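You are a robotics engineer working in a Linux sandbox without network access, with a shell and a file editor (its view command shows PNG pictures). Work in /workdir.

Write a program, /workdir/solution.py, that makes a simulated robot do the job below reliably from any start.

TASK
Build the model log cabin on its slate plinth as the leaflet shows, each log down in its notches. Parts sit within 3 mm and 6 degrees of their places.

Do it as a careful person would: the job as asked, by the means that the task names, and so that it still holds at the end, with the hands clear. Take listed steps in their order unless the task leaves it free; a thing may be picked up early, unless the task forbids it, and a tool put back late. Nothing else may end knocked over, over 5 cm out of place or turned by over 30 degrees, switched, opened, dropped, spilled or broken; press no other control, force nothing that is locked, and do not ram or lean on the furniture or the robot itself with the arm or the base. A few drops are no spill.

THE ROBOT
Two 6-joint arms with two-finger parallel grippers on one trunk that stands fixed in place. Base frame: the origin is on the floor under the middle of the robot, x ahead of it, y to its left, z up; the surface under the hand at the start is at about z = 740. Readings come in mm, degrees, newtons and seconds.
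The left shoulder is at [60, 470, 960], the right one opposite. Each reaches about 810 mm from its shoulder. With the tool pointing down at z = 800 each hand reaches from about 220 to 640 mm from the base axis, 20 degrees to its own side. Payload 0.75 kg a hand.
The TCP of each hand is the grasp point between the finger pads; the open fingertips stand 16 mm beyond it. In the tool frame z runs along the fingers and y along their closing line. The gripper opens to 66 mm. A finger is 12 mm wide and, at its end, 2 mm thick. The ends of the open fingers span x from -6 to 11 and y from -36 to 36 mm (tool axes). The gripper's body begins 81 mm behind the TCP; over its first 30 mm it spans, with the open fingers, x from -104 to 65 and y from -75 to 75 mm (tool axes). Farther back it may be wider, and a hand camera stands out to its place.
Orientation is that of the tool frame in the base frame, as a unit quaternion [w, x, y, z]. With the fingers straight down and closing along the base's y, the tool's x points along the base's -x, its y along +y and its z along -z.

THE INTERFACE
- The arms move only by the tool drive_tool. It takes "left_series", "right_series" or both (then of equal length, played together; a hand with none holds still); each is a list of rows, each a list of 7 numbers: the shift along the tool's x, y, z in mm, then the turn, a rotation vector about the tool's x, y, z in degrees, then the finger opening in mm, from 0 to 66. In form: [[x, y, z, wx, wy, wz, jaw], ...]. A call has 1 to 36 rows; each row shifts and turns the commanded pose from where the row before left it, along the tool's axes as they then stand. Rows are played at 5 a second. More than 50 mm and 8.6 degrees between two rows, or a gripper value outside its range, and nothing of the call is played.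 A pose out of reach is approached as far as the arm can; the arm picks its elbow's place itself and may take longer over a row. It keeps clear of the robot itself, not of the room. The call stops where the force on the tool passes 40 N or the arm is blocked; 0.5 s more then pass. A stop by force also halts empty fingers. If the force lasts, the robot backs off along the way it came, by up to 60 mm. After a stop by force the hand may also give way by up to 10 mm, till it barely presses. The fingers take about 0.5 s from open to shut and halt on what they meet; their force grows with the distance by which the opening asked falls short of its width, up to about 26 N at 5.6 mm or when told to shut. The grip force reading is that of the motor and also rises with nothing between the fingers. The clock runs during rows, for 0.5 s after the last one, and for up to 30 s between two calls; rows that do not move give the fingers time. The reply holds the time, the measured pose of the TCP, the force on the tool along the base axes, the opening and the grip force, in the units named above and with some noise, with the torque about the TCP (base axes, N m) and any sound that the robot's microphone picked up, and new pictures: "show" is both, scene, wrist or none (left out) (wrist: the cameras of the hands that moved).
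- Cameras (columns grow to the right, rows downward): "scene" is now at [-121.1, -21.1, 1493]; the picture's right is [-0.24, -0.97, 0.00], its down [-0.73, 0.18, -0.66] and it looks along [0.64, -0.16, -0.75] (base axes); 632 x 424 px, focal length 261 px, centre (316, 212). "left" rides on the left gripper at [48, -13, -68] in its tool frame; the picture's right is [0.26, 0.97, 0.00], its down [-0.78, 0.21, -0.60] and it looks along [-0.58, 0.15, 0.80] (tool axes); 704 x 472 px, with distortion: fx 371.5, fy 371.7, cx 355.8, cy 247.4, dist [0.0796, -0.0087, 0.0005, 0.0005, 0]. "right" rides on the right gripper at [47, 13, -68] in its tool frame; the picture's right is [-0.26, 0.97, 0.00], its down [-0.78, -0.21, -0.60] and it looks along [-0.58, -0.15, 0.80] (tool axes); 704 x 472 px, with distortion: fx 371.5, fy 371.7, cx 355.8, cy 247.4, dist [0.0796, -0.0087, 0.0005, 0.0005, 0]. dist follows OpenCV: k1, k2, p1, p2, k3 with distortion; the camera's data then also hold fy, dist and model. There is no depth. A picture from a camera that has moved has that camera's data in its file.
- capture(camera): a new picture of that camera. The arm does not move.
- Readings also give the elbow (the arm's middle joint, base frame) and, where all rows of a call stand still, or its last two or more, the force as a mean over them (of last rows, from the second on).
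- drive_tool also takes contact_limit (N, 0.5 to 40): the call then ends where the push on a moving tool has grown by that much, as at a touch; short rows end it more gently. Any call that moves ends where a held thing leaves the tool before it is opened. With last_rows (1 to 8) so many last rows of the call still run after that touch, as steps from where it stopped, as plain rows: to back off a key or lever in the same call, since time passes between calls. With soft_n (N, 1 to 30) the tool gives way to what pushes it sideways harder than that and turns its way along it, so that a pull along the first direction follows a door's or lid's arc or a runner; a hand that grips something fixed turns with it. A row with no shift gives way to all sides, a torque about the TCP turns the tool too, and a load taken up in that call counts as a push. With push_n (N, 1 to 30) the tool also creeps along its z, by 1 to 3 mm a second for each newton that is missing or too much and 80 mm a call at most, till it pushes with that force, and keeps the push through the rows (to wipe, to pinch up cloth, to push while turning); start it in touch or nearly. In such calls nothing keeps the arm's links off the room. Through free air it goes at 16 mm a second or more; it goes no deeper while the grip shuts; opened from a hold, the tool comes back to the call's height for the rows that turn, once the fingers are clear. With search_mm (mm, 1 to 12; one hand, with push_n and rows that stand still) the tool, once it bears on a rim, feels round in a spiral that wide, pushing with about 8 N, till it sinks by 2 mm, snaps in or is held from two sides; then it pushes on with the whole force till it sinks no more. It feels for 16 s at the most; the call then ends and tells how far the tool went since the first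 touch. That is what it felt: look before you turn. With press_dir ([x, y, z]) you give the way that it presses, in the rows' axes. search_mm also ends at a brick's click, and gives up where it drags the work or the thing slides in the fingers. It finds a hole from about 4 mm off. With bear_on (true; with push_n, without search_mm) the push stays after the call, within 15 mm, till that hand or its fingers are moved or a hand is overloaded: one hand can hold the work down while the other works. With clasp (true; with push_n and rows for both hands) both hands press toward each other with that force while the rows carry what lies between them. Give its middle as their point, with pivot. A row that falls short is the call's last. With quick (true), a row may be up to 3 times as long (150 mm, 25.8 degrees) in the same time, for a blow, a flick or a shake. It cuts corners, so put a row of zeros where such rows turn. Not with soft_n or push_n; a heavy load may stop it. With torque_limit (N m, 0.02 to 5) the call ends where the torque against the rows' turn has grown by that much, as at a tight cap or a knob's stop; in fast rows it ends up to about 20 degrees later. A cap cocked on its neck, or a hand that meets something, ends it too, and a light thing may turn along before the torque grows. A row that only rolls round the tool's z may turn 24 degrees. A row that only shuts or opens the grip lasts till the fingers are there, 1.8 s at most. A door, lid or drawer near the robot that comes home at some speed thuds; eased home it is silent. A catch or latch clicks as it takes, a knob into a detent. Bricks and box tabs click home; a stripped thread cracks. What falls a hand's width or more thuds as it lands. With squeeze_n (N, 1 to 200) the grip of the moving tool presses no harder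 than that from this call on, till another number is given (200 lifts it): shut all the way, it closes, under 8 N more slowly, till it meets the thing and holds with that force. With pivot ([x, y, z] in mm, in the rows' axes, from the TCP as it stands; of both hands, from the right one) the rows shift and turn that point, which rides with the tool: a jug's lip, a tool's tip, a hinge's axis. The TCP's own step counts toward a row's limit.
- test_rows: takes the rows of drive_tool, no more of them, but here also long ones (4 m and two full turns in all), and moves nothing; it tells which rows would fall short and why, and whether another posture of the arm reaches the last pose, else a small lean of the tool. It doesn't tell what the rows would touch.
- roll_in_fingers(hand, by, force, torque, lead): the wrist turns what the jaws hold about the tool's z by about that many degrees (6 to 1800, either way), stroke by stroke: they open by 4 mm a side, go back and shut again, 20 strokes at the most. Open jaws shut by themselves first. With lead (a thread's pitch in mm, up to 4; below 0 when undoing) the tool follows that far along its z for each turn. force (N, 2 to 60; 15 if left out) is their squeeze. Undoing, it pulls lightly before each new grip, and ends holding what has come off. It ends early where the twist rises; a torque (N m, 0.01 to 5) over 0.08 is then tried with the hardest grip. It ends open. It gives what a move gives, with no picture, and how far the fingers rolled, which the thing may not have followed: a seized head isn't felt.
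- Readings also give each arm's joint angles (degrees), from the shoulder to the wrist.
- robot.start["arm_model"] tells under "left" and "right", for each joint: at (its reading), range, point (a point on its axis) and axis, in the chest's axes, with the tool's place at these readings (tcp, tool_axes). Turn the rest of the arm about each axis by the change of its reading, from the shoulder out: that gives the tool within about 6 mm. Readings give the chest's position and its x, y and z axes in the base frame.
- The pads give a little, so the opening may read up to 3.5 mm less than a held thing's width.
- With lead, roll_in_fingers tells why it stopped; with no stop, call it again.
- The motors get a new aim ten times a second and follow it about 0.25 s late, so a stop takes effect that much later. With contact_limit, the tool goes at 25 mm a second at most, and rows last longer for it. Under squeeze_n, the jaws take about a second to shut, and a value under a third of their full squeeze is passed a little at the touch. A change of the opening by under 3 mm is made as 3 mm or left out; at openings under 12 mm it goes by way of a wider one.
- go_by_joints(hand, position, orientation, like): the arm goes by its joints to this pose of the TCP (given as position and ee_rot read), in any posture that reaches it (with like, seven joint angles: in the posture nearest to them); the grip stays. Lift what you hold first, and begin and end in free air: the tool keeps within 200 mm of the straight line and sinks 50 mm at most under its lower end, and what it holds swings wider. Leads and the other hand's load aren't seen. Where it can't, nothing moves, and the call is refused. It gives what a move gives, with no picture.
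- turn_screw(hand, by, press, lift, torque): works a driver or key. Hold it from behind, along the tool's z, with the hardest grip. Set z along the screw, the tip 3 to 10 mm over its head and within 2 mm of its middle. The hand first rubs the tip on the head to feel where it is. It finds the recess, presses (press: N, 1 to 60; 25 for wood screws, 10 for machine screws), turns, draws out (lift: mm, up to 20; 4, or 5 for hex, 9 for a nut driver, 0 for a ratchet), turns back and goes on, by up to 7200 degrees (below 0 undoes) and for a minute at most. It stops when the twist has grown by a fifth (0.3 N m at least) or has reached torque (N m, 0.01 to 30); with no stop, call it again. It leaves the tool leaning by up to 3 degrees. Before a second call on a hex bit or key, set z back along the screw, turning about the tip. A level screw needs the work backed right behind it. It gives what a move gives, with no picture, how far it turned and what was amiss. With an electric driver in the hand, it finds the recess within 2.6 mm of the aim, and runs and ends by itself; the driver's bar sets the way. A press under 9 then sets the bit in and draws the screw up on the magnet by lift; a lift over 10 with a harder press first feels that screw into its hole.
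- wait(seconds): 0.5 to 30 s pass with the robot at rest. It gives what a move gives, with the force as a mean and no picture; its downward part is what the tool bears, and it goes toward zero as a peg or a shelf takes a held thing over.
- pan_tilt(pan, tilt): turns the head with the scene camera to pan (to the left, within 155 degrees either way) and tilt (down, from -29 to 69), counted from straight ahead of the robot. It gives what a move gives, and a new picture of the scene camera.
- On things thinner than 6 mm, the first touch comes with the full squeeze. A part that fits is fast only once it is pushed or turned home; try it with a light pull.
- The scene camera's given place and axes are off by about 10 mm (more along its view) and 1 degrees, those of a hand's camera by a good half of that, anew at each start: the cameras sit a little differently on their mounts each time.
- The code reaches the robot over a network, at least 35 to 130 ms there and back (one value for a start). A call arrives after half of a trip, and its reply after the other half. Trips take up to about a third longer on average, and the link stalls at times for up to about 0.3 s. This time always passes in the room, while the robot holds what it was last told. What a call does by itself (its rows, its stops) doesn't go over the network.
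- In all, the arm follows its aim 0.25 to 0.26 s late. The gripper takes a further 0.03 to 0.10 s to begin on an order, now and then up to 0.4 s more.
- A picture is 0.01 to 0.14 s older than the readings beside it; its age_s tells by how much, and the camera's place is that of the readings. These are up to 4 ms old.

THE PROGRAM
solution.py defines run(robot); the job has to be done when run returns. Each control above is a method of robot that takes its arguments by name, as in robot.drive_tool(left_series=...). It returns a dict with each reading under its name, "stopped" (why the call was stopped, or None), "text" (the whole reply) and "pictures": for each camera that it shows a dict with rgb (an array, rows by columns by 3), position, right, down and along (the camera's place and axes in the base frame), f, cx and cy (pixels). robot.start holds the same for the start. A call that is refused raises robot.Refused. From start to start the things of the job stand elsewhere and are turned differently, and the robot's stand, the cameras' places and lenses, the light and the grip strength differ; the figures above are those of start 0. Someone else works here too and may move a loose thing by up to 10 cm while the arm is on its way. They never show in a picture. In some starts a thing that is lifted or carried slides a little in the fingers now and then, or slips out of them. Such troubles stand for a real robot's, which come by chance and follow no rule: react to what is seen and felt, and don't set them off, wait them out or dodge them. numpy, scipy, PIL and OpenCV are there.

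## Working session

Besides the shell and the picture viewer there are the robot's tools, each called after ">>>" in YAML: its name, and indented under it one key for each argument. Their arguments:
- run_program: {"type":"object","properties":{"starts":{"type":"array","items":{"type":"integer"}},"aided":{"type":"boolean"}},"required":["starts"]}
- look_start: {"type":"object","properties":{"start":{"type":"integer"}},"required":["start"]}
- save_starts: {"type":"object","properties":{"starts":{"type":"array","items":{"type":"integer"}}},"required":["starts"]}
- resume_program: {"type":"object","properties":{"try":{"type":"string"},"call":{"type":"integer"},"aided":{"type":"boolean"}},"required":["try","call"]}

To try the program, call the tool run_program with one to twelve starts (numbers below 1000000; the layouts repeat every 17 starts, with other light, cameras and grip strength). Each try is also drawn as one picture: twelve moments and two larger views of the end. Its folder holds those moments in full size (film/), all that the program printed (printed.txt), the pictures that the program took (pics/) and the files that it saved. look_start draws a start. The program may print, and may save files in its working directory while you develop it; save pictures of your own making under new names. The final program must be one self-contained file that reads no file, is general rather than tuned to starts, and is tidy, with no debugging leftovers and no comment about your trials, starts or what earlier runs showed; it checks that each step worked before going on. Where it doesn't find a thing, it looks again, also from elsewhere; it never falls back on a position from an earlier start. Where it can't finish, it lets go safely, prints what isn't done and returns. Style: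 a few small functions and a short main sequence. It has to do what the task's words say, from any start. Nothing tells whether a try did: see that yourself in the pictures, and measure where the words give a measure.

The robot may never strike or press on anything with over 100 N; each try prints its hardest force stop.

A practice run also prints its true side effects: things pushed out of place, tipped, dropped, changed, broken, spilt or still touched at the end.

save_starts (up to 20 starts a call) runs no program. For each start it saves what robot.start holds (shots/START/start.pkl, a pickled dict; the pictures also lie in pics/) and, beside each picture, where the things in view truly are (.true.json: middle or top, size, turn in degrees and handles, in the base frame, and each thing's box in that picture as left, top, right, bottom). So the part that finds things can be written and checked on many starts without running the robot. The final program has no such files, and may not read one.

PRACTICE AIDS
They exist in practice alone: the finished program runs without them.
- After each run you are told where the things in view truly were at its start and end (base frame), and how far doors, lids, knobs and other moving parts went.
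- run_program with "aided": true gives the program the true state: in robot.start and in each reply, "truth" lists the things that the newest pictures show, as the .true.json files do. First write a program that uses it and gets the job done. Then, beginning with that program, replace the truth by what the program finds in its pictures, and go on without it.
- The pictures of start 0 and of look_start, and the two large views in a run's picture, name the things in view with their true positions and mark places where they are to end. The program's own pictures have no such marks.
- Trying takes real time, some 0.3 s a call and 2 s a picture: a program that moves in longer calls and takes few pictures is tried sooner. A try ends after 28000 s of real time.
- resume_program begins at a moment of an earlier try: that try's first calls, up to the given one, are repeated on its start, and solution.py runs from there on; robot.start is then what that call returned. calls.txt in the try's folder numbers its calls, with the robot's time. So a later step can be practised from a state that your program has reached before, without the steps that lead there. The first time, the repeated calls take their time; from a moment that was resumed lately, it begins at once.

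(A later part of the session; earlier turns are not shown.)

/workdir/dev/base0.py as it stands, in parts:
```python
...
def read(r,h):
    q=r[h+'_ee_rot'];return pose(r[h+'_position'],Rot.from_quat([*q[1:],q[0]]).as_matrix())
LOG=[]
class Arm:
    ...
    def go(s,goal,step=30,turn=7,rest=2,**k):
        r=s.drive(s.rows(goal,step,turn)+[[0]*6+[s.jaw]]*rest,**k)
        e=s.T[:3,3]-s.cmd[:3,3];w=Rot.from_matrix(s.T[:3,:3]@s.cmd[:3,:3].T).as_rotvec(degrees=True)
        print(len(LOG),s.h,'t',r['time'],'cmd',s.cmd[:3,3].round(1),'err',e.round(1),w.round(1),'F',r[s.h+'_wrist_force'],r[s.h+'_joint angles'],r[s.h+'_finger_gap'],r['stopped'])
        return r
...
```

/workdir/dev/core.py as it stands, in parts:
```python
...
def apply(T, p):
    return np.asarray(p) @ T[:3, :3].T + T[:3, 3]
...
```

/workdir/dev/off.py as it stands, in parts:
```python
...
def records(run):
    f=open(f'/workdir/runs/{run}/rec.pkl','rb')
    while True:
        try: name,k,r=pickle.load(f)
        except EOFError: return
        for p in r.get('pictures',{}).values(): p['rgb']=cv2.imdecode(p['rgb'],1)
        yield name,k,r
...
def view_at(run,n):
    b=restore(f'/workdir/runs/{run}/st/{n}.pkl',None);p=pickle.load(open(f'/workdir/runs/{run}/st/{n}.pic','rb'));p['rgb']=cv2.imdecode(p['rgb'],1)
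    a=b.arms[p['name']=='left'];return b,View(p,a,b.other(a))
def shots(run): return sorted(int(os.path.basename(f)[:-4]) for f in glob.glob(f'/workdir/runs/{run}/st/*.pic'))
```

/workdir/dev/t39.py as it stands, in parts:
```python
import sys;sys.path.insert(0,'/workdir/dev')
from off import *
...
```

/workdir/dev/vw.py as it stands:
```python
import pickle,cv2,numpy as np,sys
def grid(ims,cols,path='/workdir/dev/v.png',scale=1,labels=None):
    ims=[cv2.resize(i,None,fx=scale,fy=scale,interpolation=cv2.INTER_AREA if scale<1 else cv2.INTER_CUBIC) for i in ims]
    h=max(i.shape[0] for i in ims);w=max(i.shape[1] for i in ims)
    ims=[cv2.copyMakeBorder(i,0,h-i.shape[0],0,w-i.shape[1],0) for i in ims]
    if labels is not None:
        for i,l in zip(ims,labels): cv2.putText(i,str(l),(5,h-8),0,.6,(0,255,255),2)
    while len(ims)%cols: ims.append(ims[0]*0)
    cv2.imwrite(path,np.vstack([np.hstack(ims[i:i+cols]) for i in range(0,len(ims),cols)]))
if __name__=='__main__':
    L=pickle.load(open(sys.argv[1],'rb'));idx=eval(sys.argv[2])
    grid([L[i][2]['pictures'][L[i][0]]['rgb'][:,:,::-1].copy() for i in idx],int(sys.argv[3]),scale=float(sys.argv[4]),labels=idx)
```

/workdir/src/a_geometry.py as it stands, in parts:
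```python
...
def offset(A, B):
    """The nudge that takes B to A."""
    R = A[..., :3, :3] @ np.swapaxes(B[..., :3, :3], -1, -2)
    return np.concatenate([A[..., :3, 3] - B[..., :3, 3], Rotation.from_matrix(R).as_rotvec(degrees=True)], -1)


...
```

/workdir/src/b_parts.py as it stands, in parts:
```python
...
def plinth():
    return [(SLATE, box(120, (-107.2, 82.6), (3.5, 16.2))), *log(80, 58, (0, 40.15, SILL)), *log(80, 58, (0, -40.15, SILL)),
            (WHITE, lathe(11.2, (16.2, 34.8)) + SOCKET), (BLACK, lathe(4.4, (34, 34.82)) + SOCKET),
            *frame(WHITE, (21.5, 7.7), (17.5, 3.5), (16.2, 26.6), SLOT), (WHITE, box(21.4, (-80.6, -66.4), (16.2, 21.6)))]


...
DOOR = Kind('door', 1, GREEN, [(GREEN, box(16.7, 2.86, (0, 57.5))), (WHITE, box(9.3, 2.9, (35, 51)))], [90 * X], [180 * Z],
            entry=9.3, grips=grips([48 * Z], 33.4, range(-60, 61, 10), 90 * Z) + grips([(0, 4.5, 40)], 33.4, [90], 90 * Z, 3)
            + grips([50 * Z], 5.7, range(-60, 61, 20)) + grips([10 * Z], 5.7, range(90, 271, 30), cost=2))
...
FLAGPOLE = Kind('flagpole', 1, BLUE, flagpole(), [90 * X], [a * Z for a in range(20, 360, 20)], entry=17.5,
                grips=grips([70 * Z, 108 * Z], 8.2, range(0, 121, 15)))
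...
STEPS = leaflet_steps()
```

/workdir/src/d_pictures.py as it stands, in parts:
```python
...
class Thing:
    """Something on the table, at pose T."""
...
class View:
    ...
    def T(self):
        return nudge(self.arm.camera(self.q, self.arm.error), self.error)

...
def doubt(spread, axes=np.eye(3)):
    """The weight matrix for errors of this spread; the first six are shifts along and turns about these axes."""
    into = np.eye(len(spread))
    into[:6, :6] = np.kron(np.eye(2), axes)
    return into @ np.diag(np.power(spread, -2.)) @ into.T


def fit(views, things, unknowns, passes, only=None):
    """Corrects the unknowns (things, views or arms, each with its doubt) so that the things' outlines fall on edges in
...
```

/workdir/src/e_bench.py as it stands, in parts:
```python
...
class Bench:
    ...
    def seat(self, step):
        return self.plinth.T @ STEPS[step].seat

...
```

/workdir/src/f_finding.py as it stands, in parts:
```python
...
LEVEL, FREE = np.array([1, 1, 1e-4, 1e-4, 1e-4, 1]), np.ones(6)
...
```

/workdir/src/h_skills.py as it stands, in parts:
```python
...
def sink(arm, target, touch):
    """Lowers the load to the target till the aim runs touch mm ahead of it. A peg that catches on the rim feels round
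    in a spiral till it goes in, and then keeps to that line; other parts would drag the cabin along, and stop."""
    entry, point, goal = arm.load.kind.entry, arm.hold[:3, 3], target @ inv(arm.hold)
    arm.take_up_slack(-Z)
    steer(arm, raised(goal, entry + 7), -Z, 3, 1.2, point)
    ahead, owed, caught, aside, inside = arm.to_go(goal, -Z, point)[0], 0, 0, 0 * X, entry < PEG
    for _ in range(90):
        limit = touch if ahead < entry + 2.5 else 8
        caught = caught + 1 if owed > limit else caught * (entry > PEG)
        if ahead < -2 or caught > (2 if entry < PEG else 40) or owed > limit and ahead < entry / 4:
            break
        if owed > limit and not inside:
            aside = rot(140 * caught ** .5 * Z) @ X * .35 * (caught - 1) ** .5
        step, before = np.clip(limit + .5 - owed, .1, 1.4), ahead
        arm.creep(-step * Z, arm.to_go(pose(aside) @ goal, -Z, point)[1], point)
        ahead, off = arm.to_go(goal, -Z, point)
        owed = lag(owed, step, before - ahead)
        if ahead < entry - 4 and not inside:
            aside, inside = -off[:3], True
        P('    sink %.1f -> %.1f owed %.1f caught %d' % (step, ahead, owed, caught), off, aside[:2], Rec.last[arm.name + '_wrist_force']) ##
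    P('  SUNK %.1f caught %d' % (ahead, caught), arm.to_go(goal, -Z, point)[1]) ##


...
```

```bash
cd /workdir/runs; for s in 19 20 21 22 24 26 28 31; do echo == $s; grep "INSPECT 1[3-8]" 025_start$s/out.txt | sed 's/INSPECT //; s/  */ /g' | cut -c1-100 | head -12; done
```

```text
== 19
13 gable 0.76 0.82 [-1.13 0.46 -0.29 -0.04 0.11 -0.34] off 1.2 rise -0.2 call 1017
13 gable 0.78 0.78 [-0.33 0.68 -0.44 0.05 0.01 -0.3 ] off 0.9 rise -0.4 call 1087
14 gable 0.77 0.78 [-0.66 0.48 -0.24 0.01 -0.3 -0. ] off 0.9 rise -0.2 call 1087
15 long log 0.80 0.71 [-0.92 -0.04 -0.55 -0.37 0.02 0.27] off 1.1 rise -0.5 call 1179
16 roof 0.81 0.84 [-1.58 0.34 -0.43 -0.09 -0.07 0.05] off 1.7 rise -0.2 call 1246
17 chimney 0.81 0.83 [-3.01 0.17 -0.41 -0.02 0.18 0.21] off 3.0 rise -0.4 call 1327
16 roof 0.79 0.82 [-2.77 0.34 -0.51 -0.1 0.09 -0.09] off 2.8 rise -0.2 call 1355
16 roof 0.06 0.73 [-2.28 1.22 -5.83 -0.33 1.54 -1.71] off 6.2 rise -3.0 call 1549
15 long log 0.78 0.66 [ 1.82 -3.48 -0.62 0.18 -0.42 -1.36] off 4.0 rise -0.0 call 1740
15 long log 0.79 0.68 [ 1.9 -3.96 -0.7 0.26 -0.38 -1.38] off 4.4 rise -0.1 call 1932
15 long log 0.77 0.70 [ 1.99 -3.95 -0.67 0.34 -0.37 -1.42] off 4.5 rise -0.1 call 2124
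== 20
13 gable 0.79 0.79 [-0.5 1.1 -0.8 -0.2 0.19 -0.22] off 1.5 rise -0.6 call 1013
13 gable 0.80 0.78 [-0.18 1.26 -0.82 -0.14 0.14 0.42] off 1.6 rise -0.6 call 1078
14 gable 0.75 0.78 [-0.61 2.11 -0.63 0.11 -0.14 -0.21] off 2.3 rise -0.5 call 1078
15 long log 0.77 0.79 [-0.39 0.82 -0.82 -0.65 -0.15 0.2 ] off 1.2 rise -0.5 call 1178
16 roof 0.76 0.81 [-1.03 1.33 -0.71 -0.09 0.13 0.09] off 1.8 rise -0.4 call 1245
17 chimney 0.78 0.81 [-0.51 0.94 -0.59 -0.11 0. 1.19] off 1.3 rise -0.6 call 1324
18 flagpole 0.74 0.78 [ 0.48 -0.15 0.34 -2.87 -2.58 -0.63] off 4.0 rise 0.6 call 1400
17 chimney 0.78 0.81 [-0.75 1.09 -0.69 -0.19 0.13 1.2 ] off 1.5 rise -0.6 call 1421
17 chimney 0.78 0.82 [-1.05 2.08 -0.86 -0.47 0.23 1.16] off 2.6 rise -0.7 call 1615
17 chimney 0.79 0.82 [-1.04 2.21 -0.84 -0.59 0.09 1.22] off 2.8 rise -0.7 call 1808
== 21
13 gable 0.77 0.77 [ 0.48 1.86 -0.47 -0.01 -0.12 -0.14] off 2.0 rise -0.4 call 1090
13 gable 0.79 0.79 [-0.01 1.58 -0.7 -0.05 -0.07 -0.17] off 1.7 rise -0.6 call 1188
14 gable 0.77 0.79 [-0.32 1.72 -0.54 -0.06 -0.17 -0.07] off 1.9 rise -0.5 call 1188
15 long log 0.75 0.77 [ 0.8 1.25 -0.92 -0.15 0.14 0.1 ] off 1.7 rise -0.7 call 1293
16 roof 0.73 0.79 [ 0.74 1.5 -0.61 -0.05 0.15 -0.1 ] off 1.8 rise -0.3 call 1363
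17 chimney 0.78 0.81 [ 0.26 1.37 -0.57 -0.21 -0.01 0.1 ] off 1.6 rise -0.5 call 1438
18 flagpole 0.72 0.76 [ 0.43 0.12 -0.06 -0.02 -0.06 -0.2 ] off 0.4 rise -0.1 call 1512
17 chimney 0.77 0.80 [ 0.04 1.51 -0.53 -0.22 0.18 0.11] off 1.7 rise -0.4 call 1519
18 flagpole 0.72 0.75 [ 0.43 0.05 0.17 -0.03 -0.06 -0.41] off 0.4 rise 0.2 call 1525
== 22
13 gable 0.75 0.80 [ 0.35 1.52 0.08 0.35 -0.08 -0.07] off 1.4 rise 0.5 call 1109
13 gable 0.74 0.79 [ 0.09 0.88 -0.11 0.28 -0.08 0.34] off 0.8 rise 0.2 call 1180
14 gable 0.77 0.79 [ 0.65 0.84 -0.26 0.45 -0.08 0.48] off 0.9 rise 0.2 call 1180
15 long log 0.79 0.75 [-1.96 0.31 -0.31 0.56 -0.14 -0.26] off 2.0 rise -0.0 call 1283
16 roof 0.78 0.82 [-0.05 0.71 -0.44 0.34 -0.07 -0.13] off 0.7 rise 0.1 call 1352
17 chimney 0.80 0.84 [-1.13 0.48 -0.25 0.39 -0.16 -0.01] off 1.3 rise -0.1 call 1431
18 flagpole 0.76 0.81 [ 0.2 -0.34 -0.31 0.4 -0.09 -0.43] off 0.9 rise -0.3 call 1511
17 chimney 0.81 0.82 [-1.17 0.49 -0.14 0.43 -0.18 0.03] off 1.3 rise -0.0 call 1519
18 flagpole 0.75 0.80 [ 0.33 -0.43 -0.51 0.33 -0.11 -0.5 ] off 1.0 rise -0.5 call 1525
== 24
13 gable 0.77 0.78 [-0.15 0.48 -0.84 0.14 0.47 -0.19] off 0.9 rise -0.6 call 1349
13 gable 0.78 0.78 [-0.1 0.53 -0.9 0.23 0.57 -0.02] off 1.0 rise -0.6 call 1416
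14 gable 0.77 0.78 [ 0.08 0.07 -0.41 0.33 0.42 0. ] off 0.5 rise 0.0 call 1416
15 long log 0.72 0.77 [ 0.44 -0.48 -0.8 -0.01 0.21 0.17] off 1.0 rise -0.5 call 1515
16 roof 0.78 0.79 [ 1.16 0.61 -0.21 0.18 0.56 0.26] off 1.6 rise 0.9 call 1585
17 chimney 0.80 0.80 [ 1.95 1.71 -0.75 0.27 0.34 0.37] off 2.7 rise -0.6 call 1665
18 flagpole 0.74 0.76 [-0.16 0.3 0.35 0.18 0.49 0.06] off 0.5 rise 0.4 call 1742
17 chimney 0.80 0.78 [ 1.98 1.64 -0.67 0.26 0.19 0.42] off 2.7 rise -0.6 call 1749
18 flagpole 0.74 0.76 [-0.16 0.25 0.25 0.17 0.5 -0.03] off 0.5 rise 0.3 call 1755
== 26
13 gable 0.76 0.80 [-0.49 1.12 -0.66 -0.32 -0.04 -0.04] off 1.5 rise -0.3 call 1192
13 gable 0.77 0.80 [-0.27 1.16 -0.86 -0.33 -0.04 -0.17] off 1.6 rise -0.5 call 1257
14 gable 0.77 0.80 [-0.49 0.64 -1.12 -0.18 -0.26 -0.31] off 1.5 rise -0.9 call 1257
15 long log 0.77 0.78 [ 0.3 1.04 -1.09 -0.64 0.1 0.61] off 1.5 rise -0.8 call 1350
16 roof 0.75 0.79 [-0.74 1.24 -1.05 -0.31 0.04 0.37] off 1.9 rise -0.6 call 1448
17 chimney 0.79 0.82 [-0.1 0.4 -0.88 -0.41 -0.16 -0.07] off 1.1 rise -0.8 call 1533
18 flagpole 0.74 0.77 [ 0.19 0.32 0.25 -0.29 0.02 0.27] off 0.7 rise 0.3 call 1615
17 chimney 0.79 0.81 [-0.09 0.33 -0.86 -0.37 -0.19 -0.12] off 1.0 rise -0.7 call 1622
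18 flagpole 0.76 0.79 [ 0.39 0.21 0.4 -0.35 0.06 0.1 ] off 0.9 rise 0.4 call 1630
== 28
13 gable 0.75 0.73 [-1.41 -0.53 -0.12 0.14 -0.19 -0.29] off 1.6 rise 0.1 call 1188
13 gable 0.78 0.74 [-1.53 -0.7 -0.48 0.03 -0.02 -0.43] off 1.8 rise -0.5 call 1264
14 gable 0.71 0.74 [-0.95 -0.6 -0.54 -0.01 -0.05 -0.39] off 1.3 rise -0.5 call 1264
15 long log 0.72 0.78 [-0.85 -0.52 -0.69 -0.05 0.15 0.05] off 1.2 rise -0.5 call 1358
16 roof 0.76 0.81 [-1.27 -0.79 -0.54 -0.04 -0.01 -0.02] off 1.6 rise -0.5 call 1434
17 chimney 0.79 0.81 [-0.54 -0.19 -0.5 -0.06 -0.23 0.22] off 0.8 rise -0.4 call 1518
18 flagpole 0.73 0.77 [ 0.33 0.4 -0.22 0.62 -3.67 0.31] off 3.9 rise 0.0 call 1601
17 chimney 0.80 0.80 [-0.54 -0.2 -0.45 -0.06 -0.26 0.16] off 0.8 rise -0.4 call 1621
18 flagpole 0.70 0.77 [ 0.02 -0.19 -0.56 -0.15 -0.82 0.45] off 1.1 rise -0.5 call 1785
17 chimney 0.80 0.81 [-2.01 0.09 -0.17 0.02 -0.69 0.15] off 2.3 rise -0.0 call 1792
18 flagpole 0.70 0.77 [ 0.17 -0.25 -0.51 -0.11 -0.87 0.63] off 1.0 rise -0.4 call 1798
== 31
13 gable 0.76 0.81 [-0.38 -0.86 -0.44 0.05 0.02 -0.45] off 1.1 rise -0.4 call 1186
13 gable 0.79 0.79 [-0.35 -0.96 -0.54 -0.06 -0.01 -0.34] off 1.1 rise -0.5 call 1258
14 gable 0.79 0.79 [-1.44 1.53 -0.53 0.06 0.05 -0.73] off 2.1 rise -0.5 call 1258
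15 long log 0.78 0.80 [ 0.06 0.64 -0.84 -0.76 -0.02 -0.88] off 1.1 rise -0.7 call 1353
16 roof 0.77 0.81 [-0.34 0.86 -0.51 -0.09 0.02 -0.83] off 1.1 rise -0.4 call 1426
17 chimney 0.80 0.83 [-0.79 0.62 -0.43 -0.19 0.2 -0.79] off 1.1 rise -0.3 call 1502
18 flagpole 0.75 0.80 [-0.05 0.12 0.08 -0.03 0.05 0.02] off 0.2 rise 0.1 call 1583
17 chimney 0.80 0.82 [-0.78 0.58 -0.44 -0.12 0.16 -0.81] off 1.0 rise -0.4 call 1590
18 flagpole 0.75 0.80 [-0.03 0.13 0.05 -0.02 0.01 -0.11] off 0.2 rise 0.0 call 1598
```

```bash
cd /workdir/runs; awk '/^STEP 16/{p=1} p' 025_start19/out.txt | grep -v "explain\|sides\|survey\|slack" | sed 's/  */ /g' | cut -c1-190 | head -90
```

```text
STEP 16 roof call 1180 time 1723.0 cpu 167 21:13:03
plan right roof [ 505.78 -694.65 749.3 ] cost 1.6 grip 4 jaw 27 [-28.2 50.72 66.86 1.13 60.5 -24.42] [ 0. 0. -1.] cant 0
 seen 0.79 [-1.33 0. -0. 0. 0. 0.03] call 1184
 creep 8.0 -> 10.3 owed 0.0 [ 7.33 -3.85 -0. -0.88 -1.01 0.47]
 creep 8.0 -> 2.9 owed 0.0 [ 2.57 -0.12 -0. -0.07 -0.68 0.01]
 creep 2.9 -> 0.1 owed 0.0 [-0.64 -0.48 -0. -0.06 0.01 -0.12]
 creep 7.0 -> 17.0 owed 4.0 [-4.01 1.64 0. 0.41 0.92 -0.25]
 creep 6.0 -> 10.4 owed 0.0 [-1.6 0.21 0. 0.16 0.35 -0.15]
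 creep 3.6 -> 7.0 owed 0.0 [-1.08 -0.12 0. 0.04 0.24 -0.15]
 creep 3.0 -> 3.6 owed 0.0 [ 0.01 -0.31 -0. 0.15 0.24 -0.16]
 creep 3.0 -> 1.1 owed 0.0 [ 0.02 -0.42 -0. 0.15 0.24 -0.17]
 creep 1.1 -> -1.3 owed 0.0 [ 0.88 -0.17 -0. 0.26 -0.1 -0.17]
 gap 11.2 11.4
 creep 3.0 -> 1.5 owed 0.0 [-1.29 0.54 0. 0.25 0.45 0.12]
 creep 1.5 -> -1.1 owed 0.0 [-1.64 0.73 0. 0.25 0.68 0.13]
 creep 25.0 -> 18.6 owed 0.0 [ 0.56 -0.39 0. 0.04 0.1 0.18]
 creep 18.6 -> -0.4 owed 0.0 [ 0.46 -0.32 0. 0.06 0.09 0.23]
 watch [-57.14 44.22 48.12 -3. 49.28 71.88] [ -87.86 -320.01 -136.98]
 cabin 0.78 [0. 0. 0. 0. 0. 0.] [-1.77 -0.08 0.77 0.15 -0.19 0.22]
 hold 0.73 0.73 [-0.88 -0.08 0.62 -0.21 0.03 0.27] call 1209
 aim: vs nominal [-3.76 -0.08 -1.65 -0.21 -0.41 0.27] seat [-0.56 -0.05 0. 0. 0. 0. ] part [ 2.89 -4.09 40.2 -0.06 0.29 -0.79] rise 40.7
 creep 8.5 -> 15.0 owed 0.0 [ 2.47 -1. 0. 0.12 -0.66 0.3 ]
 creep 5.3 -> 10.2 owed 0.0 [ 0.98 -1.31 0. -0.1 -0.2 -0.17]
 creep 3.6 -> 5.7 owed 0.0 [ 1. -0.82 0. 0.01 -0.21 -0.18]
 creep 3.0 -> 2.8 owed 0.0 [ 0.09 -0.78 0. -0.1 -0.09 -0.2 ]
 creep 2.8 -> 0.1 owed 0.0 [-0.28 1.24 0. 0.37 0.12 -0.42]
 creep 0.1 -> -0.7 owed 0.0 [ 0.35 1.33 0. 0.36 0. -0.42]
 sink 1.4 -> 10.1 owed 0.0 caught 0 [-0.14 1.23 0. 0.36 0. -0.08] [0. 0.] [1.0, 0.6, 1.2]
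 sink 1.4 -> 9.6 owed 0.9 caught 0 [-0.17 1.11 0. 0.25 0.13 0.26] [0. 0.] [1.2, 0.6, 1.3]
 sink 1.4 -> 7.8 owed 0.0 caught 0 [-0.18 -0.74 0. -0.21 0.26 0.24] [0. 0.] [1.3, 2.1, 1.1]
 sink 1.4 -> 7.1 owed 0.7 caught 0 [-0.71 -0.84 0. -0.2 0.37 0.35] [0. 0.] [0.1, 0.3, 1.3]
 sink 1.4 -> 5.5 owed 0.0 caught 0 [-0.01 -0.65 0. -0.21 0.37 0.35] [0. 0.] [0.9, 0.1, 2.1]
 sink 1.4 -> 4.1 owed 0.0 caught 0 [0.33 0.49 0. 0.01 0.24 0. ] [0. 0.] [-0.1, -0.4, 2.3]
 sink 1.4 -> 2.2 owed 0.0 caught 0 [-0.36 0.37 0. 0.01 0.24 -0. ] [0. 0.] [0.2, 0.4, 1.5]
 sink 1.4 -> 1.1 owed 0.0 caught 0 [ 0.66 0.4 0. 0.12 0.12 -0. ] [0. 0.] [1.0, 1.2, 1.3]
 sink 1.4 -> -0.1 owed 0.0 caught 0 [ 0.18 0.35 0. 0. 0.12 -0.01] [0. 0.] [0.4, 0.2, 0.9]
 sink 1.4 -> -0.3 owed 1.2 caught 0 [ 0.18 0.35 0. 0. 0.12 -0.01] [0. 0.] [-1.1, 0.2, 4.5]
 sink 1.4 -> -0.5 owed 2.4 caught 0 [-0.12 0.24 0. 0. 0.12 -0.01] [0. 0.] [1.7, 0.6, 9.0]
 SUNK -0.5 caught 1 [-0.12 0.24 0. 0. 0.12 -0.01]
 cabin 0.78 [0. 0. 0. 0. 0. 0.] [-2.32 -0.87 2.06 0.35 -0.26 0.24]
 hold 0.75 0.75 [ 0.27 0.08 -0.07 -0.02 -0.06 -0.04] call 1229
 aim: vs nominal [-3.5 0. -1.71 -0.24 -0.47 0.23] seat [-0.56 -0.05 0. 0. 0. 0. ] part [-0.96 0.26 -0.46 0.02 0.06 0.05] rise -0.3
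 creep 3.0 -> 5.1 owed 2.2 [-0.38 0.29 -0. 0.03 0.46 -0.22]
 creep 3.0 -> 3.4 owed 3.4 [ 1.05 0.8 0.02 0.01 0.12 -0.21]
 creep 3.0 -> 1.7 owed 4.8 [ 2.05 0.52 0.03 0. -0.11 -0.09]
 creep 1.7 -> -0.5 owed 0.0 [ 1.51 0.32 0.03 0.01 -0.11 -0.09]
 creep 22.5 -> 12.7 owed 0.0 [ 0.53 -0.13 0.01 0.03 -0.21 -0.02]
 creep 12.7 -> 0.3 owed 0.0 [-0.3 -0.42 -0.01 0.05 -0.21 -0.1 ]
INSPECT 16 roof 0.81 0.84 [-1.58 0.34 -0.43 -0.09 -0.07 0.05] off 1.7 rise -0.2 call 1246
STEP 17 chimney call 1247 time 1819.7 cpu 170 21:14:41
plan right chimney [ 442.68 -114.68 749.3 ] cost 0.9 grip 13 jaw 42 [ 42.22 53.85 63.58 0.89 60.72 -29.54] [-0. -0. -1.] cant 0
 seen 0.80 [ 2.1 2.49 -0. 0. -0. 0.09] call 1251
 creep 13.3 -> 25.8 owed 0.0 [ 2.16 -0.93 0. -0.1 -0.24 0.02]
 creep 9.0 -> 16.1 owed 0.0 [ 0.74 -0.96 0. -0.03 -0.35 0. ]
 creep 8.0 -> 9.8 owed 0.0 [-0.35 -1.12 0. -0.18 -0.17 -0.02]
 creep 8.0 -> 1.3 owed 0.0 [-0.01 -0.75 0. -0.18 -0.18 -0.04]
 creep 7.5 -> 13.6 owed 0.0 [ 0.52 -0.35 0. -0.03 -0.2 -0.05]
 creep 4.7 -> 9.4 owed 0.0 [-0.79 1.15 -0. 0.14 0.34 -0.31]
 creep 3.3 -> 3.6 owed 0.0 [ 0.71 1.77 -0. 0.31 -0.1 -0.16]
 creep 3.0 -> 0.1 owed 0.0 [ 1.37 2.4 -0. 0.51 -0.38 -0.17]
 gap 24.8 26.0
 creep 4.2 -> 10.0 owed 2.1 [0.28 0.21 0. 0.01 0.01 0.17]
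 creep 3.5 -> 6.7 owed 0.0 [0.66 0.53 0. 0.01 0.01 0.17]
 creep 3.0 -> 5.1 owed 1.5 [ 1.28 1.26 0. 0.14 -0.18 0.18]
 creep 3.0 -> 2.6 owed 0.0 [ 1.59 1.4 0. 0.28 -0.36 0.19]
 creep 2.6 -> -1.9 owed 0.0 [-0.12 -0.36 0. -0.13 0.19 -0.13]
 creep 25.0 -> 10.5 owed 0.0 [-0.4 -0.52 0. 0.1 -0.07 -0.23]
 creep 10.5 -> -0.3 owed 0.0 [-0.63 -0.69 0. 0.01 -0.13 -0.2 ]
 watch [-52.84 58.7 43.21 -56.6 40.67 -11.7 ] [ 80.65 211.58 -53.98]
 cabin 0.78 [-0.13 0.22 0.3 -0.02 0.07 -0.07] [-0.83 -2.41 1.42 0.57 -0.05 0.01]
 hold 0.71 0.72 [ 0.61 -0.23 -0.78 0.1 0.17 0.06] call 1279
 aim: vs nominal [-2.48 -0.23 -0.78 0.1 -0.43 0.06] seat [-1.46 0.23 -0.36 -0.09 -0.07 -0.06] part [ 2.55 -3.21 45.89 0.14 -0.56 0.16] rise 46.4
 creep 9.7 -> 21.9 owed 4.0 [ 1.36 -2.49 0. -0.14 0.19 0.21]
 creep 7.7 -> 16.6 owed 0.0 [ 0.66 -0.55 0. -0.25 0.53 0.42]
 creep 5.8 -> 11.6 owed 0.0 [ 0.27 -0.88 0. -0.25 0.64 0.41]
 creep 4.1 -> 7.3 owed 0.0 [ 0.3 -0.01 0. -0.15 0.51 -0.06]
 creep 3.0 -> 4.6 owed 0.0 [ 0.11 -0.13 0. -0.16 0.51 -0.19]
 creep 3.0 -> 2.1 owed 0.0 [ 0.02 -0.15 0. -0.16 0.51 -0.2 ]
 creep 2.1 -> -0.2 owed 0.0 [-0.07 -0.07 0. -0.16 0.51 -0.2 ]
 sink 1.4 -> 15.2 owed 0.0 caught 0 [-0.29 0.34 0. -0.04 0.73 -0.21] [0. 0.] [0.5, 0.7, 2.8]
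 sink 1.4 -> 13.6 owed 0.0 caught 0 [-0.29 0.62 0. -0.15 0.85 -0.1 ] [0. 0.] [1.2, -0.3, 1.6]
 sink 1.4 -> 12.0 owed 0.0 caught 0 [ 0.52 0.21 0. -0.16 0.74 -0.11] [0. 0.] [-0.6, 0.4, 2.0]
 sink 1.4 -> 11.1 owed 0.0 caught 0 [ 0.74 -0.33 0. -0.39 0.63 0.12] [0. 0.] [0.1, 0.4, 2.1]
 sink 1.4 -> 10.1 owed 0.0 caught 0 [ 0.55 -0.45 0. -0.4 0.51 0.11] [0. 0.] [0.4, 0.6, 2.8]
 sink 1.4 -> 7.7 owed 0.0 caught 0 [ 0.27 0.55 0. -0.18 0.39 0.11] [0. 0.] [0.4, 0.1, 2.9]
 sink 1.4 -> 7.2 owed 0.9 caught 0 [ 0.07 0.54 0. -0.18 0.39 -0.01] [0. 0.] [0.2, 0.2, 2.7]
 sink 1.4 -> 5.7 owed 0.0 caught 0 [-0.73 0.15 0. -0.07 0.38 -0.01] [ 0.73 -0.15] [-0.6, -0.3, 3.3]
 sink 1.4 -> 3.9 owed 0.0 caught 0 [-0.52 0.42 0. -0.18 0.5 -0.02] [ 0.73 -0.15] [1.3, -0.2, 3.1]
 sink 1.4 -> 2.8 owed 0.0 caught 0 [-0.83 0.23 0. -0.06 0.5 -0.02] [ 0.73 -0.15] [0.4, -0.7, 3.1]
 sink 1.4 -> 1.1 owed 0.0 caught 0 [-0.71 0.2 0. -0.18 0.5 -0.02] [ 0.73 -0.15] [0.6, 0.5, 2.3]
```

```bash
cd /workdir/runs; awk '/^STEP 17/{p=1} p' 025_start19/out.txt | grep -v "explain\|sides\|slack" | sed 's/  */ /g' | cut -c1-190 | sed -n '40,85p'; ls 025_start19 | grep -v bench | tr '\n' ' '
```

```text
 sink 1.4 -> 2.8 owed 0.0 caught 0 [-0.83 0.23 0. -0.06 0.5 -0.02] [ 0.73 -0.15] [0.4, -0.7, 3.1]
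 sink 1.4 -> 1.1 owed 0.0 caught 0 [-0.71 0.2 0. -0.18 0.5 -0.02] [ 0.73 -0.15] [0.6, 0.5, 2.3]
 sink 1.4 -> 0.5 owed 0.8 caught 0 [-0.72 0.61 0. -0.07 0.49 -0.02] [ 0.73 -0.15] [0.9, -0.1, 3.1]
 sink 1.4 -> 0.4 owed 2.1 caught 0 [-0.72 0.6 0. -0.07 0.49 -0.02] [ 0.73 -0.15] [-1.5, -0.6, 5.2]
 sink 0.7 -> 0.4 owed 2.8 caught 0 [-0.91 0.5 0. -0.07 0.49 -0.02] [ 0.73 -0.15] [-0.8, -1.2, 7.2]
 SUNK 0.4 caught 1 [-0.91 0.5 0. -0.07 0.49 -0.02]
 cabin 0.79 [-0.59 0.79 0.15 0.02 0.1 -0.13] [-1.56 -3.47 1.86 0.79 -0.14 0.07]
 hold 0.76 0.76 [ 0.25 -0.08 0.16 0.12 0.49 0.01] call 1303
 aim: vs nominal [-2.23 -0.31 -0.62 0.22 0.06 0.07] seat [-1.93 -0.08 -0.36 -0.09 -0.07 -0.15] part [-1.63 0.14 -0.29 -0.12 -0.11 -0.1 ] rise 0.1
 creep 0.0 -> -4.7 owed 0.0 [-1.81 0.08 0. -0.25 -0.09 0.21]
 creep 0.0 -> -4.7 owed 0.0 [-1.81 -0.02 0. -0.25 -0.09 0.21]
 creep 0.0 -> -4.6 owed 0.1 [-2.01 -0.13 0. -0.36 0.03 0.21]
 creep 0.0 -> -4.6 owed 0.1 [-1.81 -0.13 0. -0.36 0.03 0.32]
 creep 0.0 -> -4.6 owed 0.1 [-1.1 -0.13 0. -0.37 -0.09 -0.13]
 STRAIGHTENED [-1.08 -0.24 -0.41 -0.36 -0.12 0.13]
 creep 3.1 -> 6.9 owed 0.0 [ 0.61 -1.16 -0.01 -0.23 -0.1 0.23]
 creep 3.0 -> 3.9 owed 0.0 [ 0.99 -0.96 -0. -0.23 -0.1 0.24]
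 creep 3.0 -> 1.1 owed 0.0 [ 0.68 -0.94 -0. -0.23 -0.1 -0.21]
 creep 1.1 -> 0.1 owed 0.0 [ 0.56 -0.66 -0. -0.34 0.01 -0.32]
 creep 22.5 -> 12.9 owed 0.0 [-1.58 0.35 -0. 0.04 0.01 -0.01]
 creep 12.9 -> -0.4 owed 0.0 [-1.36 0.32 -0. 0.05 0.02 0.03]
INSPECT 17 chimney 0.81 0.83 [-3.01 0.17 -0.41 -0.02 0.18 0.21] off 3.0 rise -0.4 call 1327
TROUBLE a chimney is out of place call 1327 
plinth 0.81 [ 0.18 0.11 -0. 0. -0. -0.04]
INSPECT 12 door 0.65 0.80 [ 0.38 -0.26 0.41 0.19 0.15 0.18] off 0.7 rise 0.5 call 1349
INSPECT 16 roof 0.79 0.82 [-2.77 0.34 -0.51 -0.1 0.09 -0.09] off 2.8 rise -0.2 call 1355
survey plinth 0.80 | short log 0.00 | short log 0.00 | long log 0.00 | long log 0.00 | short log 0.00 | short log 0.00 | long log 0.00 | long log 0.00 | short log 0.00 | short log 0.00 | lon
survey plinth 0.79 | short log 0.00 | short log 0.00 | long log 0.00 | long log 0.00 | short log 0.00 | short log 0.00 | long log 0.00 | long log 0.00 | short log 0.00 | short log 0.00 | lon
survey plinth 0.79 | short log 0.00 | short log 0.00 | long log 0.00 | long log 0.00 | short log 0.00 | short log 0.00 | long log 0.00 | long log 0.00 | short log 0.00 | short log 0.00 | lon
survey plinth 0.79 | short log 0.00 | short log 0.00 | long log 0.00 | long log 0.00 | short log 0.00 | short log 0.00 | long log 0.00 | long log 0.00 | short log 0.00 | short log 0.00 | lon
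survey plinth 0.79 | short log 0.00 | short log 0.00 | long log 0.00 | long log 0.00 | short log 0.00 | short log 0.00 | long log 0.00 | long log 0.00 | short log 0.00 | short log 0.00 | lon
survey plinth 0.78 | short log 0.00 | short log 0.00 | long log 0.00 | long log 0.00 | short log 0.00 | short log 0.00 | long log 0.00 | long log 0.00 | short log 0.00 | short log 0.00 | lon
survey plinth 0.76 | short log 0.00 | short log 0.00 | long log 0.00 | long log 0.00 | short log 0.00 | short log 0.00 | long log 0.00 | long log 0.00 | short log 0.00 | short log 0.00 | lon
survey plinth 0.76 | short log 0.00 | short log 0.00 | long log 0.00 | long log 0.00 | short log 0.00 | short log 0.00 | long log 0.00 | long log 0.00 | short log 0.00 | short log 0.00 | lon
STEP 17 chimney call 1521 time 2475.7 cpu 293 21:25:43
TROUBLE no chimney is to be seen call 1521 
plinth 0.64 [ 0.06 -0.18 0.65 0.07 0.81 -0.03]
INSPECT 12 door 0.70 0.49 [ 0.24 -0.61 0.39 -0.03 0.3 -0.3 ] off 0.8 rise 0.5 call 1543
INSPECT 16 roof 0.06 0.73 [-2.28 1.22 -5.83 -0.33 1.54 -1.71] off 6.2 rise -3.0 call 1549
survey plinth 0.62 | short log 0.00 | short log 0.00 | long log 0.00 | long log 0.00 | short log 0.00 | short log 0.00 | long log 0.00 | long log 0.00 | short log 0.00 | short log 0.00 | lon
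survey plinth 0.62 | short log 0.00 | short log 0.00 | long log 0.00 | long log 0.00 | short log 0.00 | short log 0.00 | long log 0.00 | long log 0.00 | short log 0.00 | short log 0.00 | lon
survey plinth 0.62 | short log 0.00 | short log 0.00 | long log 0.00 | long log 0.00 | short log 0.00 | short log 0.00 | long log 0.00 | long log 0.00 | short log 0.00 | short log 0.00 | lon
survey plinth 0.61 | short log 0.00 | short log 0.00 | long log 0.00 | long log 0.00 | short log 0.00 | short log 0.00 | long log 0.00 | long log 0.00 | short log 0.00 | short log 0.00 | lon
survey plinth 0.60 | short log 0.00 | short log 0.00 | long log 0.00 | long log 0.00 | short log 0.00 | short log 0.00 | long log 0.00 | long log 0.00 | short log 0.00 | short log 0.00 | lon
survey plinth 0.60 | short log 0.00 | short log 0.00 | long log 0.00 | long log 0.00 | short log 0.00 | short log 0.00 | long log 0.00 | long log 0.00 | short log 0.00 | short log 0.00 | lon
survey plinth 0.61 | short log 0.00 | short log 0.00 | long log 0.00 | long log 0.00 | short log 0.00 | short log 0.00 | long log 0.00 | long log 0.00 | short log 0.00 | short log 0.00 | lon
calls.txt film film.png out.txt pics printed.txt rec.pkl solution.py st 
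```

View /workdir/runs/025_start19/film.png

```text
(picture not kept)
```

```bash
cd /workdir/dev; cat > t40.py <<'EOF'
import sys;sys.path.insert(0,'/workdir/dev')
from off import *
run=sys.argv[1];a,b=int(sys.argv[2]),int(sys.argv[3]);names=sys.argv[4].split(',');zmin=float(sys.argv[5])
last=None
for i,(n,k,r) in enumerate(records(run)):
    if a<=i<=b and 'truth' in r:
        arm=[x for x in ('left','right') if x+'_series' in k or k.get('camera')==x or k.get('hand')==x][0]
        t=[(x['name'][-5:],[int(c) for c in x['centre']],int(x['yaw']),x['tilt']) for x in r['truth'] if any(m in x['name'] for m in names) and x['centre'][2]>zmin]
        print(i,n[:5],arm[0],r.get(arm+'_position'),r.get(arm+'_finger_gap'),r.get(arm+'_wrist_force'),str(t).replace("'",'').replace(',','') if t!=last else '=');last=t
EOF
python t40.py 025_start19 1298 1327 chim,roof,gable,long 830
```

```text
1298 drive r [400.1, -316.8, 929.2] 24.8 [0.6, 0.5, 2.3] [(g log [451 -323 851] 175 180) (gable [393 -318 839] 84 0) (gable [509 -330 839] -96 0)]
1299 drive r [400.1, -317.1, 928.6] 24.8 [0.9, -0.1, 3.1] =
1300 drive r [400.1, -317.1, 928.5] 24.8 [-1.5, -0.6, 5.2] =
1301 drive r [400.3, -317.0, 928.5] 24.8 [-0.8, -1.2, 7.2] =
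1302 captu l None None None =
1303 captu r None None None =
1304 drive r [400.5, -316.9, 928.5] 24.8 [0.6, 0.4, 6.9] =
1305 drive r [400.5, -316.8, 928.5] 24.8 [1.1, -0.8, 6.7] =
1306 drive r [400.6, -316.8, 928.4] 24.8 [3.6, 1.4, 8.9] =
1307 drive r [400.4, -316.8, 928.4] 24.8 [1.6, 0.5, 6.9] =
1308 drive r [399.8, -316.8, 928.4] 24.8 [0.8, -0.2, 6.9] =
1309 drive r [399.8, -317.5, 928.5] 41.9 [-1.4, -2.0, -0.6] =
1310 drive r [399.6, -317.2, 928.3] 41.9 [3.2, 1.5, -1.5] =
1311 drive r [399.6, -316.2, 929.6] 41.9 [4.8, 2.4, -1.4] =
1312 drive r [399.6, -316.2, 929.7] 41.9 [4.1, 1.9, -1.6] =
1313 drive r [398.9, -316.5, 929.8] 41.9 [0.2, 0.4, -2.5] =
1314 drive r [398.4, -316.7, 929.7] 41.9 [-2.0, -0.5, -3.0] =
1315 drive r [399.2, -316.4, 931.6] 41.9 [0.0, -0.2, -4.6] =
1316 drive r [398.8, -316.6, 934.6] 41.9 [0.3, -0.3, -4.1] =
1317 drive r [399.1, -316.6, 937.4] 41.9 [-1.2, 0.0, -3.9] =
1318 drive r [399.2, -316.9, 938.4] 41.9 [-0.3, 0.5, -4.4] =
1319 drive r [401.2, -317.9, 960.5] 41.9 [0.4, -0.9, -3.0] =
1320 drive r [400.9, -317.9, 973.8] 41.9 [-0.4, 0.9, -3.6] =
1321 drive r [419.8, -320.6, 975.0] 65.8 [-5.0, -0.5, -2.1] =
1322 captu r None None None =
1323 drive l [339.8, 318.5, 981.5] 65.9 [4.5, -2.9, 0.5] =
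1324 drive r [364.3, -305.8, 975.8] 65.8 [3.8, 2.2, 0.8] =
1325 captu r None None None =
1326 drive r [404.4, -344.9, 973.2] 65.8 [-3.9, -1.2, -1.7] =
1327 captu r None None None =
```

```bash
cd /workdir/dev; cat > t41.py <<'EOF'
import sys,re,glob,numpy as np
np.set_printoptions(suppress=True,precision=2,linewidth=200)
V=lambda s:np.array(s.split(),float)
D=[]
for d in sorted(glob.glob('/workdir/runs/%s*'%sys.argv[1])):
    cur=None
    for l in open(d+'/out.txt'):
        if l.startswith('STEP'): step=int(l.split()[1]);cur=None
        if l.startswith('  aim'): m=re.findall(r'\[([^\]]*)\]',l);seat=V(m[1]);cur=V(m[2]);pre=cur;st=0
        if 'STRAIGHTENED' in l: cur=V(re.findall(r'\[([^\]]*)\]',l)[0]);st=1
        if l.startswith('INSPECT') and int(l.split()[1])==step and cur is not None:
            D.append((int(d.split('start')[-1]),step,st,*seat[:2],*pre[:2],*cur[:2],*V(re.findall(r'\[([^\]]*)\]',l)[0])));cur=None
D=np.array(D);rms=lambda a:np.sqrt((a**2).mean(0))
for s in range(19):
    k=D[:,1]==s;print(s,k.sum(),'seat',rms(D[k,3:5]),'pre-seat',rms(D[k,5:7]-D[k,3:5]),'held',rms(D[k,7:9]),'insp',rms(D[k,9:11]),'mean',D[k,9:12].mean(0),'insp-held',rms(D[k,9:11]-D[k,7:9]),'str',int(D[k,2].sum()))
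k=D[:,2]==1;print('straightened',k.sum(),rms(D[k,5:7]),rms(D[k,7:9]),rms(D[k,9:11]),rms(D[k,9:11]-D[k,7:9]),'not',rms(D[~k,9:11]-D[~k,7:9]))
for r in np.unique(D[:,0]):
    k=(D[:,0]==r);h=k&(D[:,1]>7)&(D[:,1]!=12)&(D[:,1]<18)
    print(r,'tilt low',D[k&(D[:,1]<8),12:14].mean(0),'high',D[h,12:14].mean(0) if h.any() else '','insp-held',(D[h,9:11]-D[h,7:9]).mean(0) if h.any() else '')
EOF
python t41.py 025
```

```text
0 10 seat [0. 0.] pre-seat [0.44 0.5 ] held [0.44 0.5 ] insp [0.45 0.46] mean [-0.12  0.25 -0.01] insp-held [0.23 0.24] str 0
1 10 seat [0. 0.] pre-seat [0.69 0.74] held [0.69 0.74] insp [0.62 0.71] mean [-0.1  -0.36  0.12] insp-held [0.14 0.26] str 0
2 10 seat [0.05 0.04] pre-seat [0.58 0.89] held [0.55 0.79] insp [0.75 0.78] mean [0.22 0.21 0.04] insp-held [0.39 0.17] str 1
3 10 seat [0.12 0.12] pre-seat [0.63 0.83] held [0.56 0.82] insp [0.93 0.88] mean [-0.47  0.28  0.11] insp-held [0.5  0.18] str 2
4 9 seat [0.33 0.48] pre-seat [0.71 0.61] held [0.57 0.69] insp [0.7  0.69] mean [-0.01 -0.16 -0.04] insp-held [0.38 0.25] str 1
5 9 seat [0.53 0.81] pre-seat [0.89 0.51] held [0.66 0.8 ] insp [0.71 0.91] mean [-0.11  0.17  0.09] insp-held [0.34 0.41] str 4
6 8 seat [0.33 0.47] pre-seat [0.86 0.51] held [0.69 0.81] insp [1.14 0.67] mean [0.06 0.11 0.07] insp-held [0.72 0.39] str 2
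7 8 seat [0.66 0.57] pre-seat [0.69 0.6 ] held [0.87 0.62] insp [1.04 0.6 ] mean [0.01 0.12 0.07] insp-held [0.55 0.16] str 5
8 8 seat [0.88 0.44] pre-seat [0.6  0.75] held [0.96 0.5 ] insp [1.07 0.67] mean [-0.41  0.11 -0.24] insp-held [0.52 0.65] str 2
9 8 seat [0.88 0.51] pre-seat [0.86 0.45] held [0.96 0.49] insp [0.94 0.83] mean [-0.37 -0.02 -0.17] insp-held [0.49 0.42] str 4
10 8 seat [0.58 0.24] pre-seat [0.65 0.44] held [0.39 0.71] insp [0.82 0.67] mean [-0.31  0.17 -0.28] insp-held [0.75 0.36] str 2
11 8 seat [0.68 0.33] pre-seat [0.6  0.89] held [0.76 0.6 ] insp [1.44 0.64] mean [-0.58 -0.19 -0.27] insp-held [0.81 0.69] str 3
12 8 seat [0. 0.] pre-seat [0.49 1.27] held [0.49 1.27] insp [0.38 0.46] mean [ 0.15 -0.38  0.32] insp-held [0.32 1.12] str 0
13 8 seat [0.9  0.37] pre-seat [0.83 0.55] held [0.53 0.83] insp [0.73 1.1 ] mean [-0.4   0.64 -0.44] insp-held [0.44 0.68] str 5
14 8 seat [0.55 1.42] pre-seat [0.57 0.68] held [0.6  0.69] insp [0.75 1.2 ] mean [-0.47  0.85 -0.53] insp-held [0.27 0.6 ] str 4
15 8 seat [0.29 0.68] pre-seat [0.37 0.74] held [0.57 0.75] insp [0.9  0.74] mean [-0.31  0.38 -0.75] insp-held [0.68 0.29] str 2
16 8 seat [0.41 0.63] pre-seat [0.39 0.56] held [0.73 0.78] insp [0.98 0.99] mean [-0.39  0.73 -0.56] insp-held [0.44 0.44] str 2
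17 8 seat [1.16 1.23] pre-seat [0.4  0.62] held [0.79 0.76] insp [1.39 0.9 ] mean [-0.48  0.69 -0.55] insp-held [1.   0.69] str 5
18 8 seat [0. 0.] pre-seat [0.49 0.45] held [0.49 0.45] insp [0.28 0.26] mean [ 0.18  0.07 -0.02] insp-held [0.44 0.44] str 0
straightened 44 [1.5  1.37] [0.69 0.75] [0.98 0.75] [0.65 0.5 ] not [0.47 0.49]
17.0 tilt low [ 0.04 -0.22] high  insp-held 
18.0 tilt low [-0.04  0.21] high  insp-held 
19.0 tilt low [-0.11 -0.02] high [-0.03 -0.07] insp-held [-0.68  0.1 ]
20.0 tilt low [0.05 0.09] high [-0.1  -0.03] insp-held [-0.33  0.21]
21.0 tilt low [0.22 0.07] high [-0.13 -0.02] insp-held [0.08 0.22]
22.0 tilt low [ 0.19 -0.01] high [ 0.3 -0.1] insp-held [0.03 0.31]
24.0 tilt low [0.1  0.01] high [0.04 0.37] insp-held [0.22 0.27]
26.0 tilt low [-0.04 -0.09] high [-0.32 -0.07] insp-held [-0.3   0.12]
28.0 tilt low [-0.09  0.19] high [-0.09  0.  ] insp-held [-0.36 -0.27]
31.0 tilt low [0.02 0.03] high [-0.16  0.02] insp-held [-0.31  0.4 ]
```

```bash
cd /workdir/dev; cat > t42.py <<'EOF'
import sys;sys.path.insert(0,'/workdir/dev')
from off import *
import re
def final(run,show=True):
    L=open(f'/workdir/runs/{run}/out.txt').read().splitlines()
    c=[int(l.split('call')[-1]) for l in L if l.startswith('INSPECT 18')]
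    ns=shots(run);first=[n for n in ns if n<=c[-2 if len(c)>1 else -1]][-3];ns=[n for n in ns if n>=first][:15]
    b=view_at(run,ns[-1])[0];views=[view_at(run,n)[1] for n in ns]
    un={t:doubt([2,2,1,.3,.3,1] if t.kind not in(FLAGPOLE,DOOR) else 3*FREE) for t in b.built.values()}|{b.plinth:doubt([1,1,1,.5,.5,.3])}|{v:doubt([1,1,1,.3,.3,.3,.2]) for v in views}
    sh=fit(views,b.things,un,[(5,3),(3,2),(1.2,)],[t for t in un if isinstance(t,Thing)])
    E=np.array([apply(inv(b.plinth.T),b.built[s].middle)-Thing(STEPS[s].kind,STEPS[s].seat).middle if s in b.built else np.zeros(3) for s in range(19)])
    A=np.array([offset(inv(b.plinth.T)@b.built[s].T,STEPS[s].seat)[3:] for s in b.built])
    if show:
        print(run,len(views),'plinth tilt',np.degrees(b.plinth.T[2,:2]),'median part tilt',np.median(A,0),'max angle %.1f'%norm(A,axis=1).max())
        for k in range(3): print('  ','xyz'[k],' '.join('%4.1f'%e for e in E[:,k]))
        print('   r',' '.join('%4.1f'%e for e in norm(E,axis=1)))
    return E
if __name__=='__main__':
    for r in sys.argv[1:]: final(r)
EOF
export OMP_NUM_THREADS=1 OPENBLAS_NUM_THREADS=1; python t42.py 025_start21 025_start22 025_start24 025_start26 025_start28 025_start31
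```

```text
025_start21 12 plinth tilt [ 0.06 -0.01] median part tilt [-0.01  0.08 -0.04] max angle 1.8
   x  0.4 -0.3 -0.3 -0.7 -0.4 -0.6 -1.2  0.4 -0.6 -0.4 -0.7 -1.2  0.3 -0.0 -0.2  0.7  0.5  0.2  0.5
   y  0.8  0.8  1.0  1.3  0.1  1.7  0.6  0.9  1.1  1.1  0.6  2.4 -0.4  2.2  2.2  1.3  1.7  1.5  0.2
   z  0.2  0.4  0.2 -0.1 -0.1  0.3 -0.3  0.0 -0.3  0.2 -0.4 -0.1  0.6 -0.6 -0.3 -0.7 -0.3 -0.2  0.1
   r  0.9  0.9  1.1  1.5  0.4  1.9  1.4  1.0  1.3  1.1  1.0  2.7  0.8  2.3  2.2  1.6  1.8  1.6  0.5
025_start22 12 plinth tilt [-0.08  0.12] median part tilt [ 0.16 -0.19  0.09] max angle 0.9
   x  0.5  0.6  1.0  0.9  0.9  1.4  0.8  1.8 -0.1  0.4 -0.5  0.3 -0.1 -0.8 -1.0 -2.1 -0.9 -1.5  0.1
   y -0.4 -0.1  0.4  0.7  0.5  1.5  0.7  1.4  0.7  1.3  1.1  2.3 -1.0  1.0  1.7  0.9  0.6  0.7 -0.7
   z  0.3  0.1  0.8  0.2  0.7  0.1  0.5  0.7  0.8 -0.0  0.2  0.4  0.6  0.3 -0.1 -0.0 -0.4 -0.0 -0.3
   r  0.7  0.7  1.3  1.1  1.2  2.1  1.2  2.4  1.1  1.4  1.2  2.3  1.2  1.3  2.0  2.3  1.2  1.6  0.8
025_start24 12 plinth tilt [-0.47  0.2 ] median part tilt [-0.15 -0.23  0.03] max angle 1.8
   x  0.7  0.5  2.1  1.0  2.1  1.8  1.2  1.2  0.1  0.5  0.1 -0.5  0.5 -0.2 -0.3 -0.6  0.7  0.7 -0.1
   y  0.3  0.2  1.0  0.9  1.5  1.0  0.9  0.6  0.7  0.7  0.0 -0.0 -0.6  1.0  0.2 -0.1  1.5  2.2  0.2
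   z  0.7  0.0  0.2  0.3  0.4  0.1 -0.0  0.2  0.3 -0.0 -0.2 -0.0  0.8 -0.1 -0.5 -0.4 -0.2 -0.1  0.1
   r  1.0  0.5  2.3  1.3  2.6  2.1  1.5  1.3  0.7  0.9  0.2  0.5  1.1  1.0  0.6  0.7  1.6  2.3  0.3
025_start26 12 plinth tilt [ 0.05 -0.25] median part tilt [0.07 0.01 0.22] max angle 3.2
   x -0.5 -1.0 -1.6 -0.3 -0.4 -0.9 -0.6  0.7 -0.5 -0.4  0.2 -0.8 -0.4  0.0 -0.1  0.6 -0.1  0.1  0.4
   y  0.6  0.7  1.4  0.5  1.2  0.6  0.1  0.5 -0.5 -0.1 -0.4  1.2 -0.3  1.1 -0.4  0.7  0.6  0.1  0.4
   z  0.5  0.3  0.4  0.1  0.1  0.3  0.1  0.2 -0.2  0.0 -0.2 -0.2  0.8 -0.4 -0.5 -0.6 -0.5 -0.3  0.1
   r  0.9  1.2  2.1  0.6  1.2  1.1  0.6  0.9  0.8  0.4  0.5  1.5  0.9  1.2  0.7  1.1  0.8  0.3  0.6
025_start28 12 plinth tilt [ 0.68 -0.17] median part tilt [ 0.09  0.8  -0.09] max angle 1.5
   x -0.4 -0.6  0.1 -0.3 -0.6 -0.5 -0.8 -1.6 -1.3  0.1 -0.3 -0.3 -0.1 -0.2  0.4  0.6 -0.6 -0.6  0.2
   y  0.3 -0.6 -0.7 -0.5 -0.7 -0.2 -0.0  0.2 -1.1 -1.3 -0.9  0.1 -0.7 -1.7 -1.4 -0.9 -1.1 -0.4 -0.1
   z  0.0  1.0  0.3 -0.1 -0.4  0.9  0.1  0.2 -1.0  0.5 -0.3 -0.3  0.9 -1.0  0.3 -0.5 -0.4 -0.4 -0.3
   r  0.5  1.3  0.8  0.6  1.1  1.1  0.8  1.6  2.0  1.4  1.0  0.5  1.2  2.0  1.5  1.2  1.3  0.8  0.4
025_start31 12 plinth tilt [-0.   -0.04] median part tilt [-0.02  0.01 -0.4 ] max angle 2.3
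   x  0.4 -1.1 -1.2 -0.8 -0.8 -0.7 -0.4 -0.6 -1.1 -2.1  0.0 -1.0  0.2 -0.0 -1.5  0.1 -0.6 -0.7  0.1
   y  0.4  0.8  1.3  1.0  0.8  1.2  0.6  0.8 -0.5  0.9 -0.6  0.7 -0.3 -0.6  1.1  0.6  0.9  0.6  0.2
   z  0.5  0.2  0.2 -0.0  0.2  0.3 -0.1  0.3  0.3  0.1 -0.3  0.0  0.7 -0.3 -0.5 -0.6 -0.3 -0.2  0.1
   r  0.8  1.4  1.8  1.3  1.2  1.5  0.7  1.1  1.3  2.3  0.6  1.2  0.7  0.7  1.9  0.9  1.1  0.9  0.2
```

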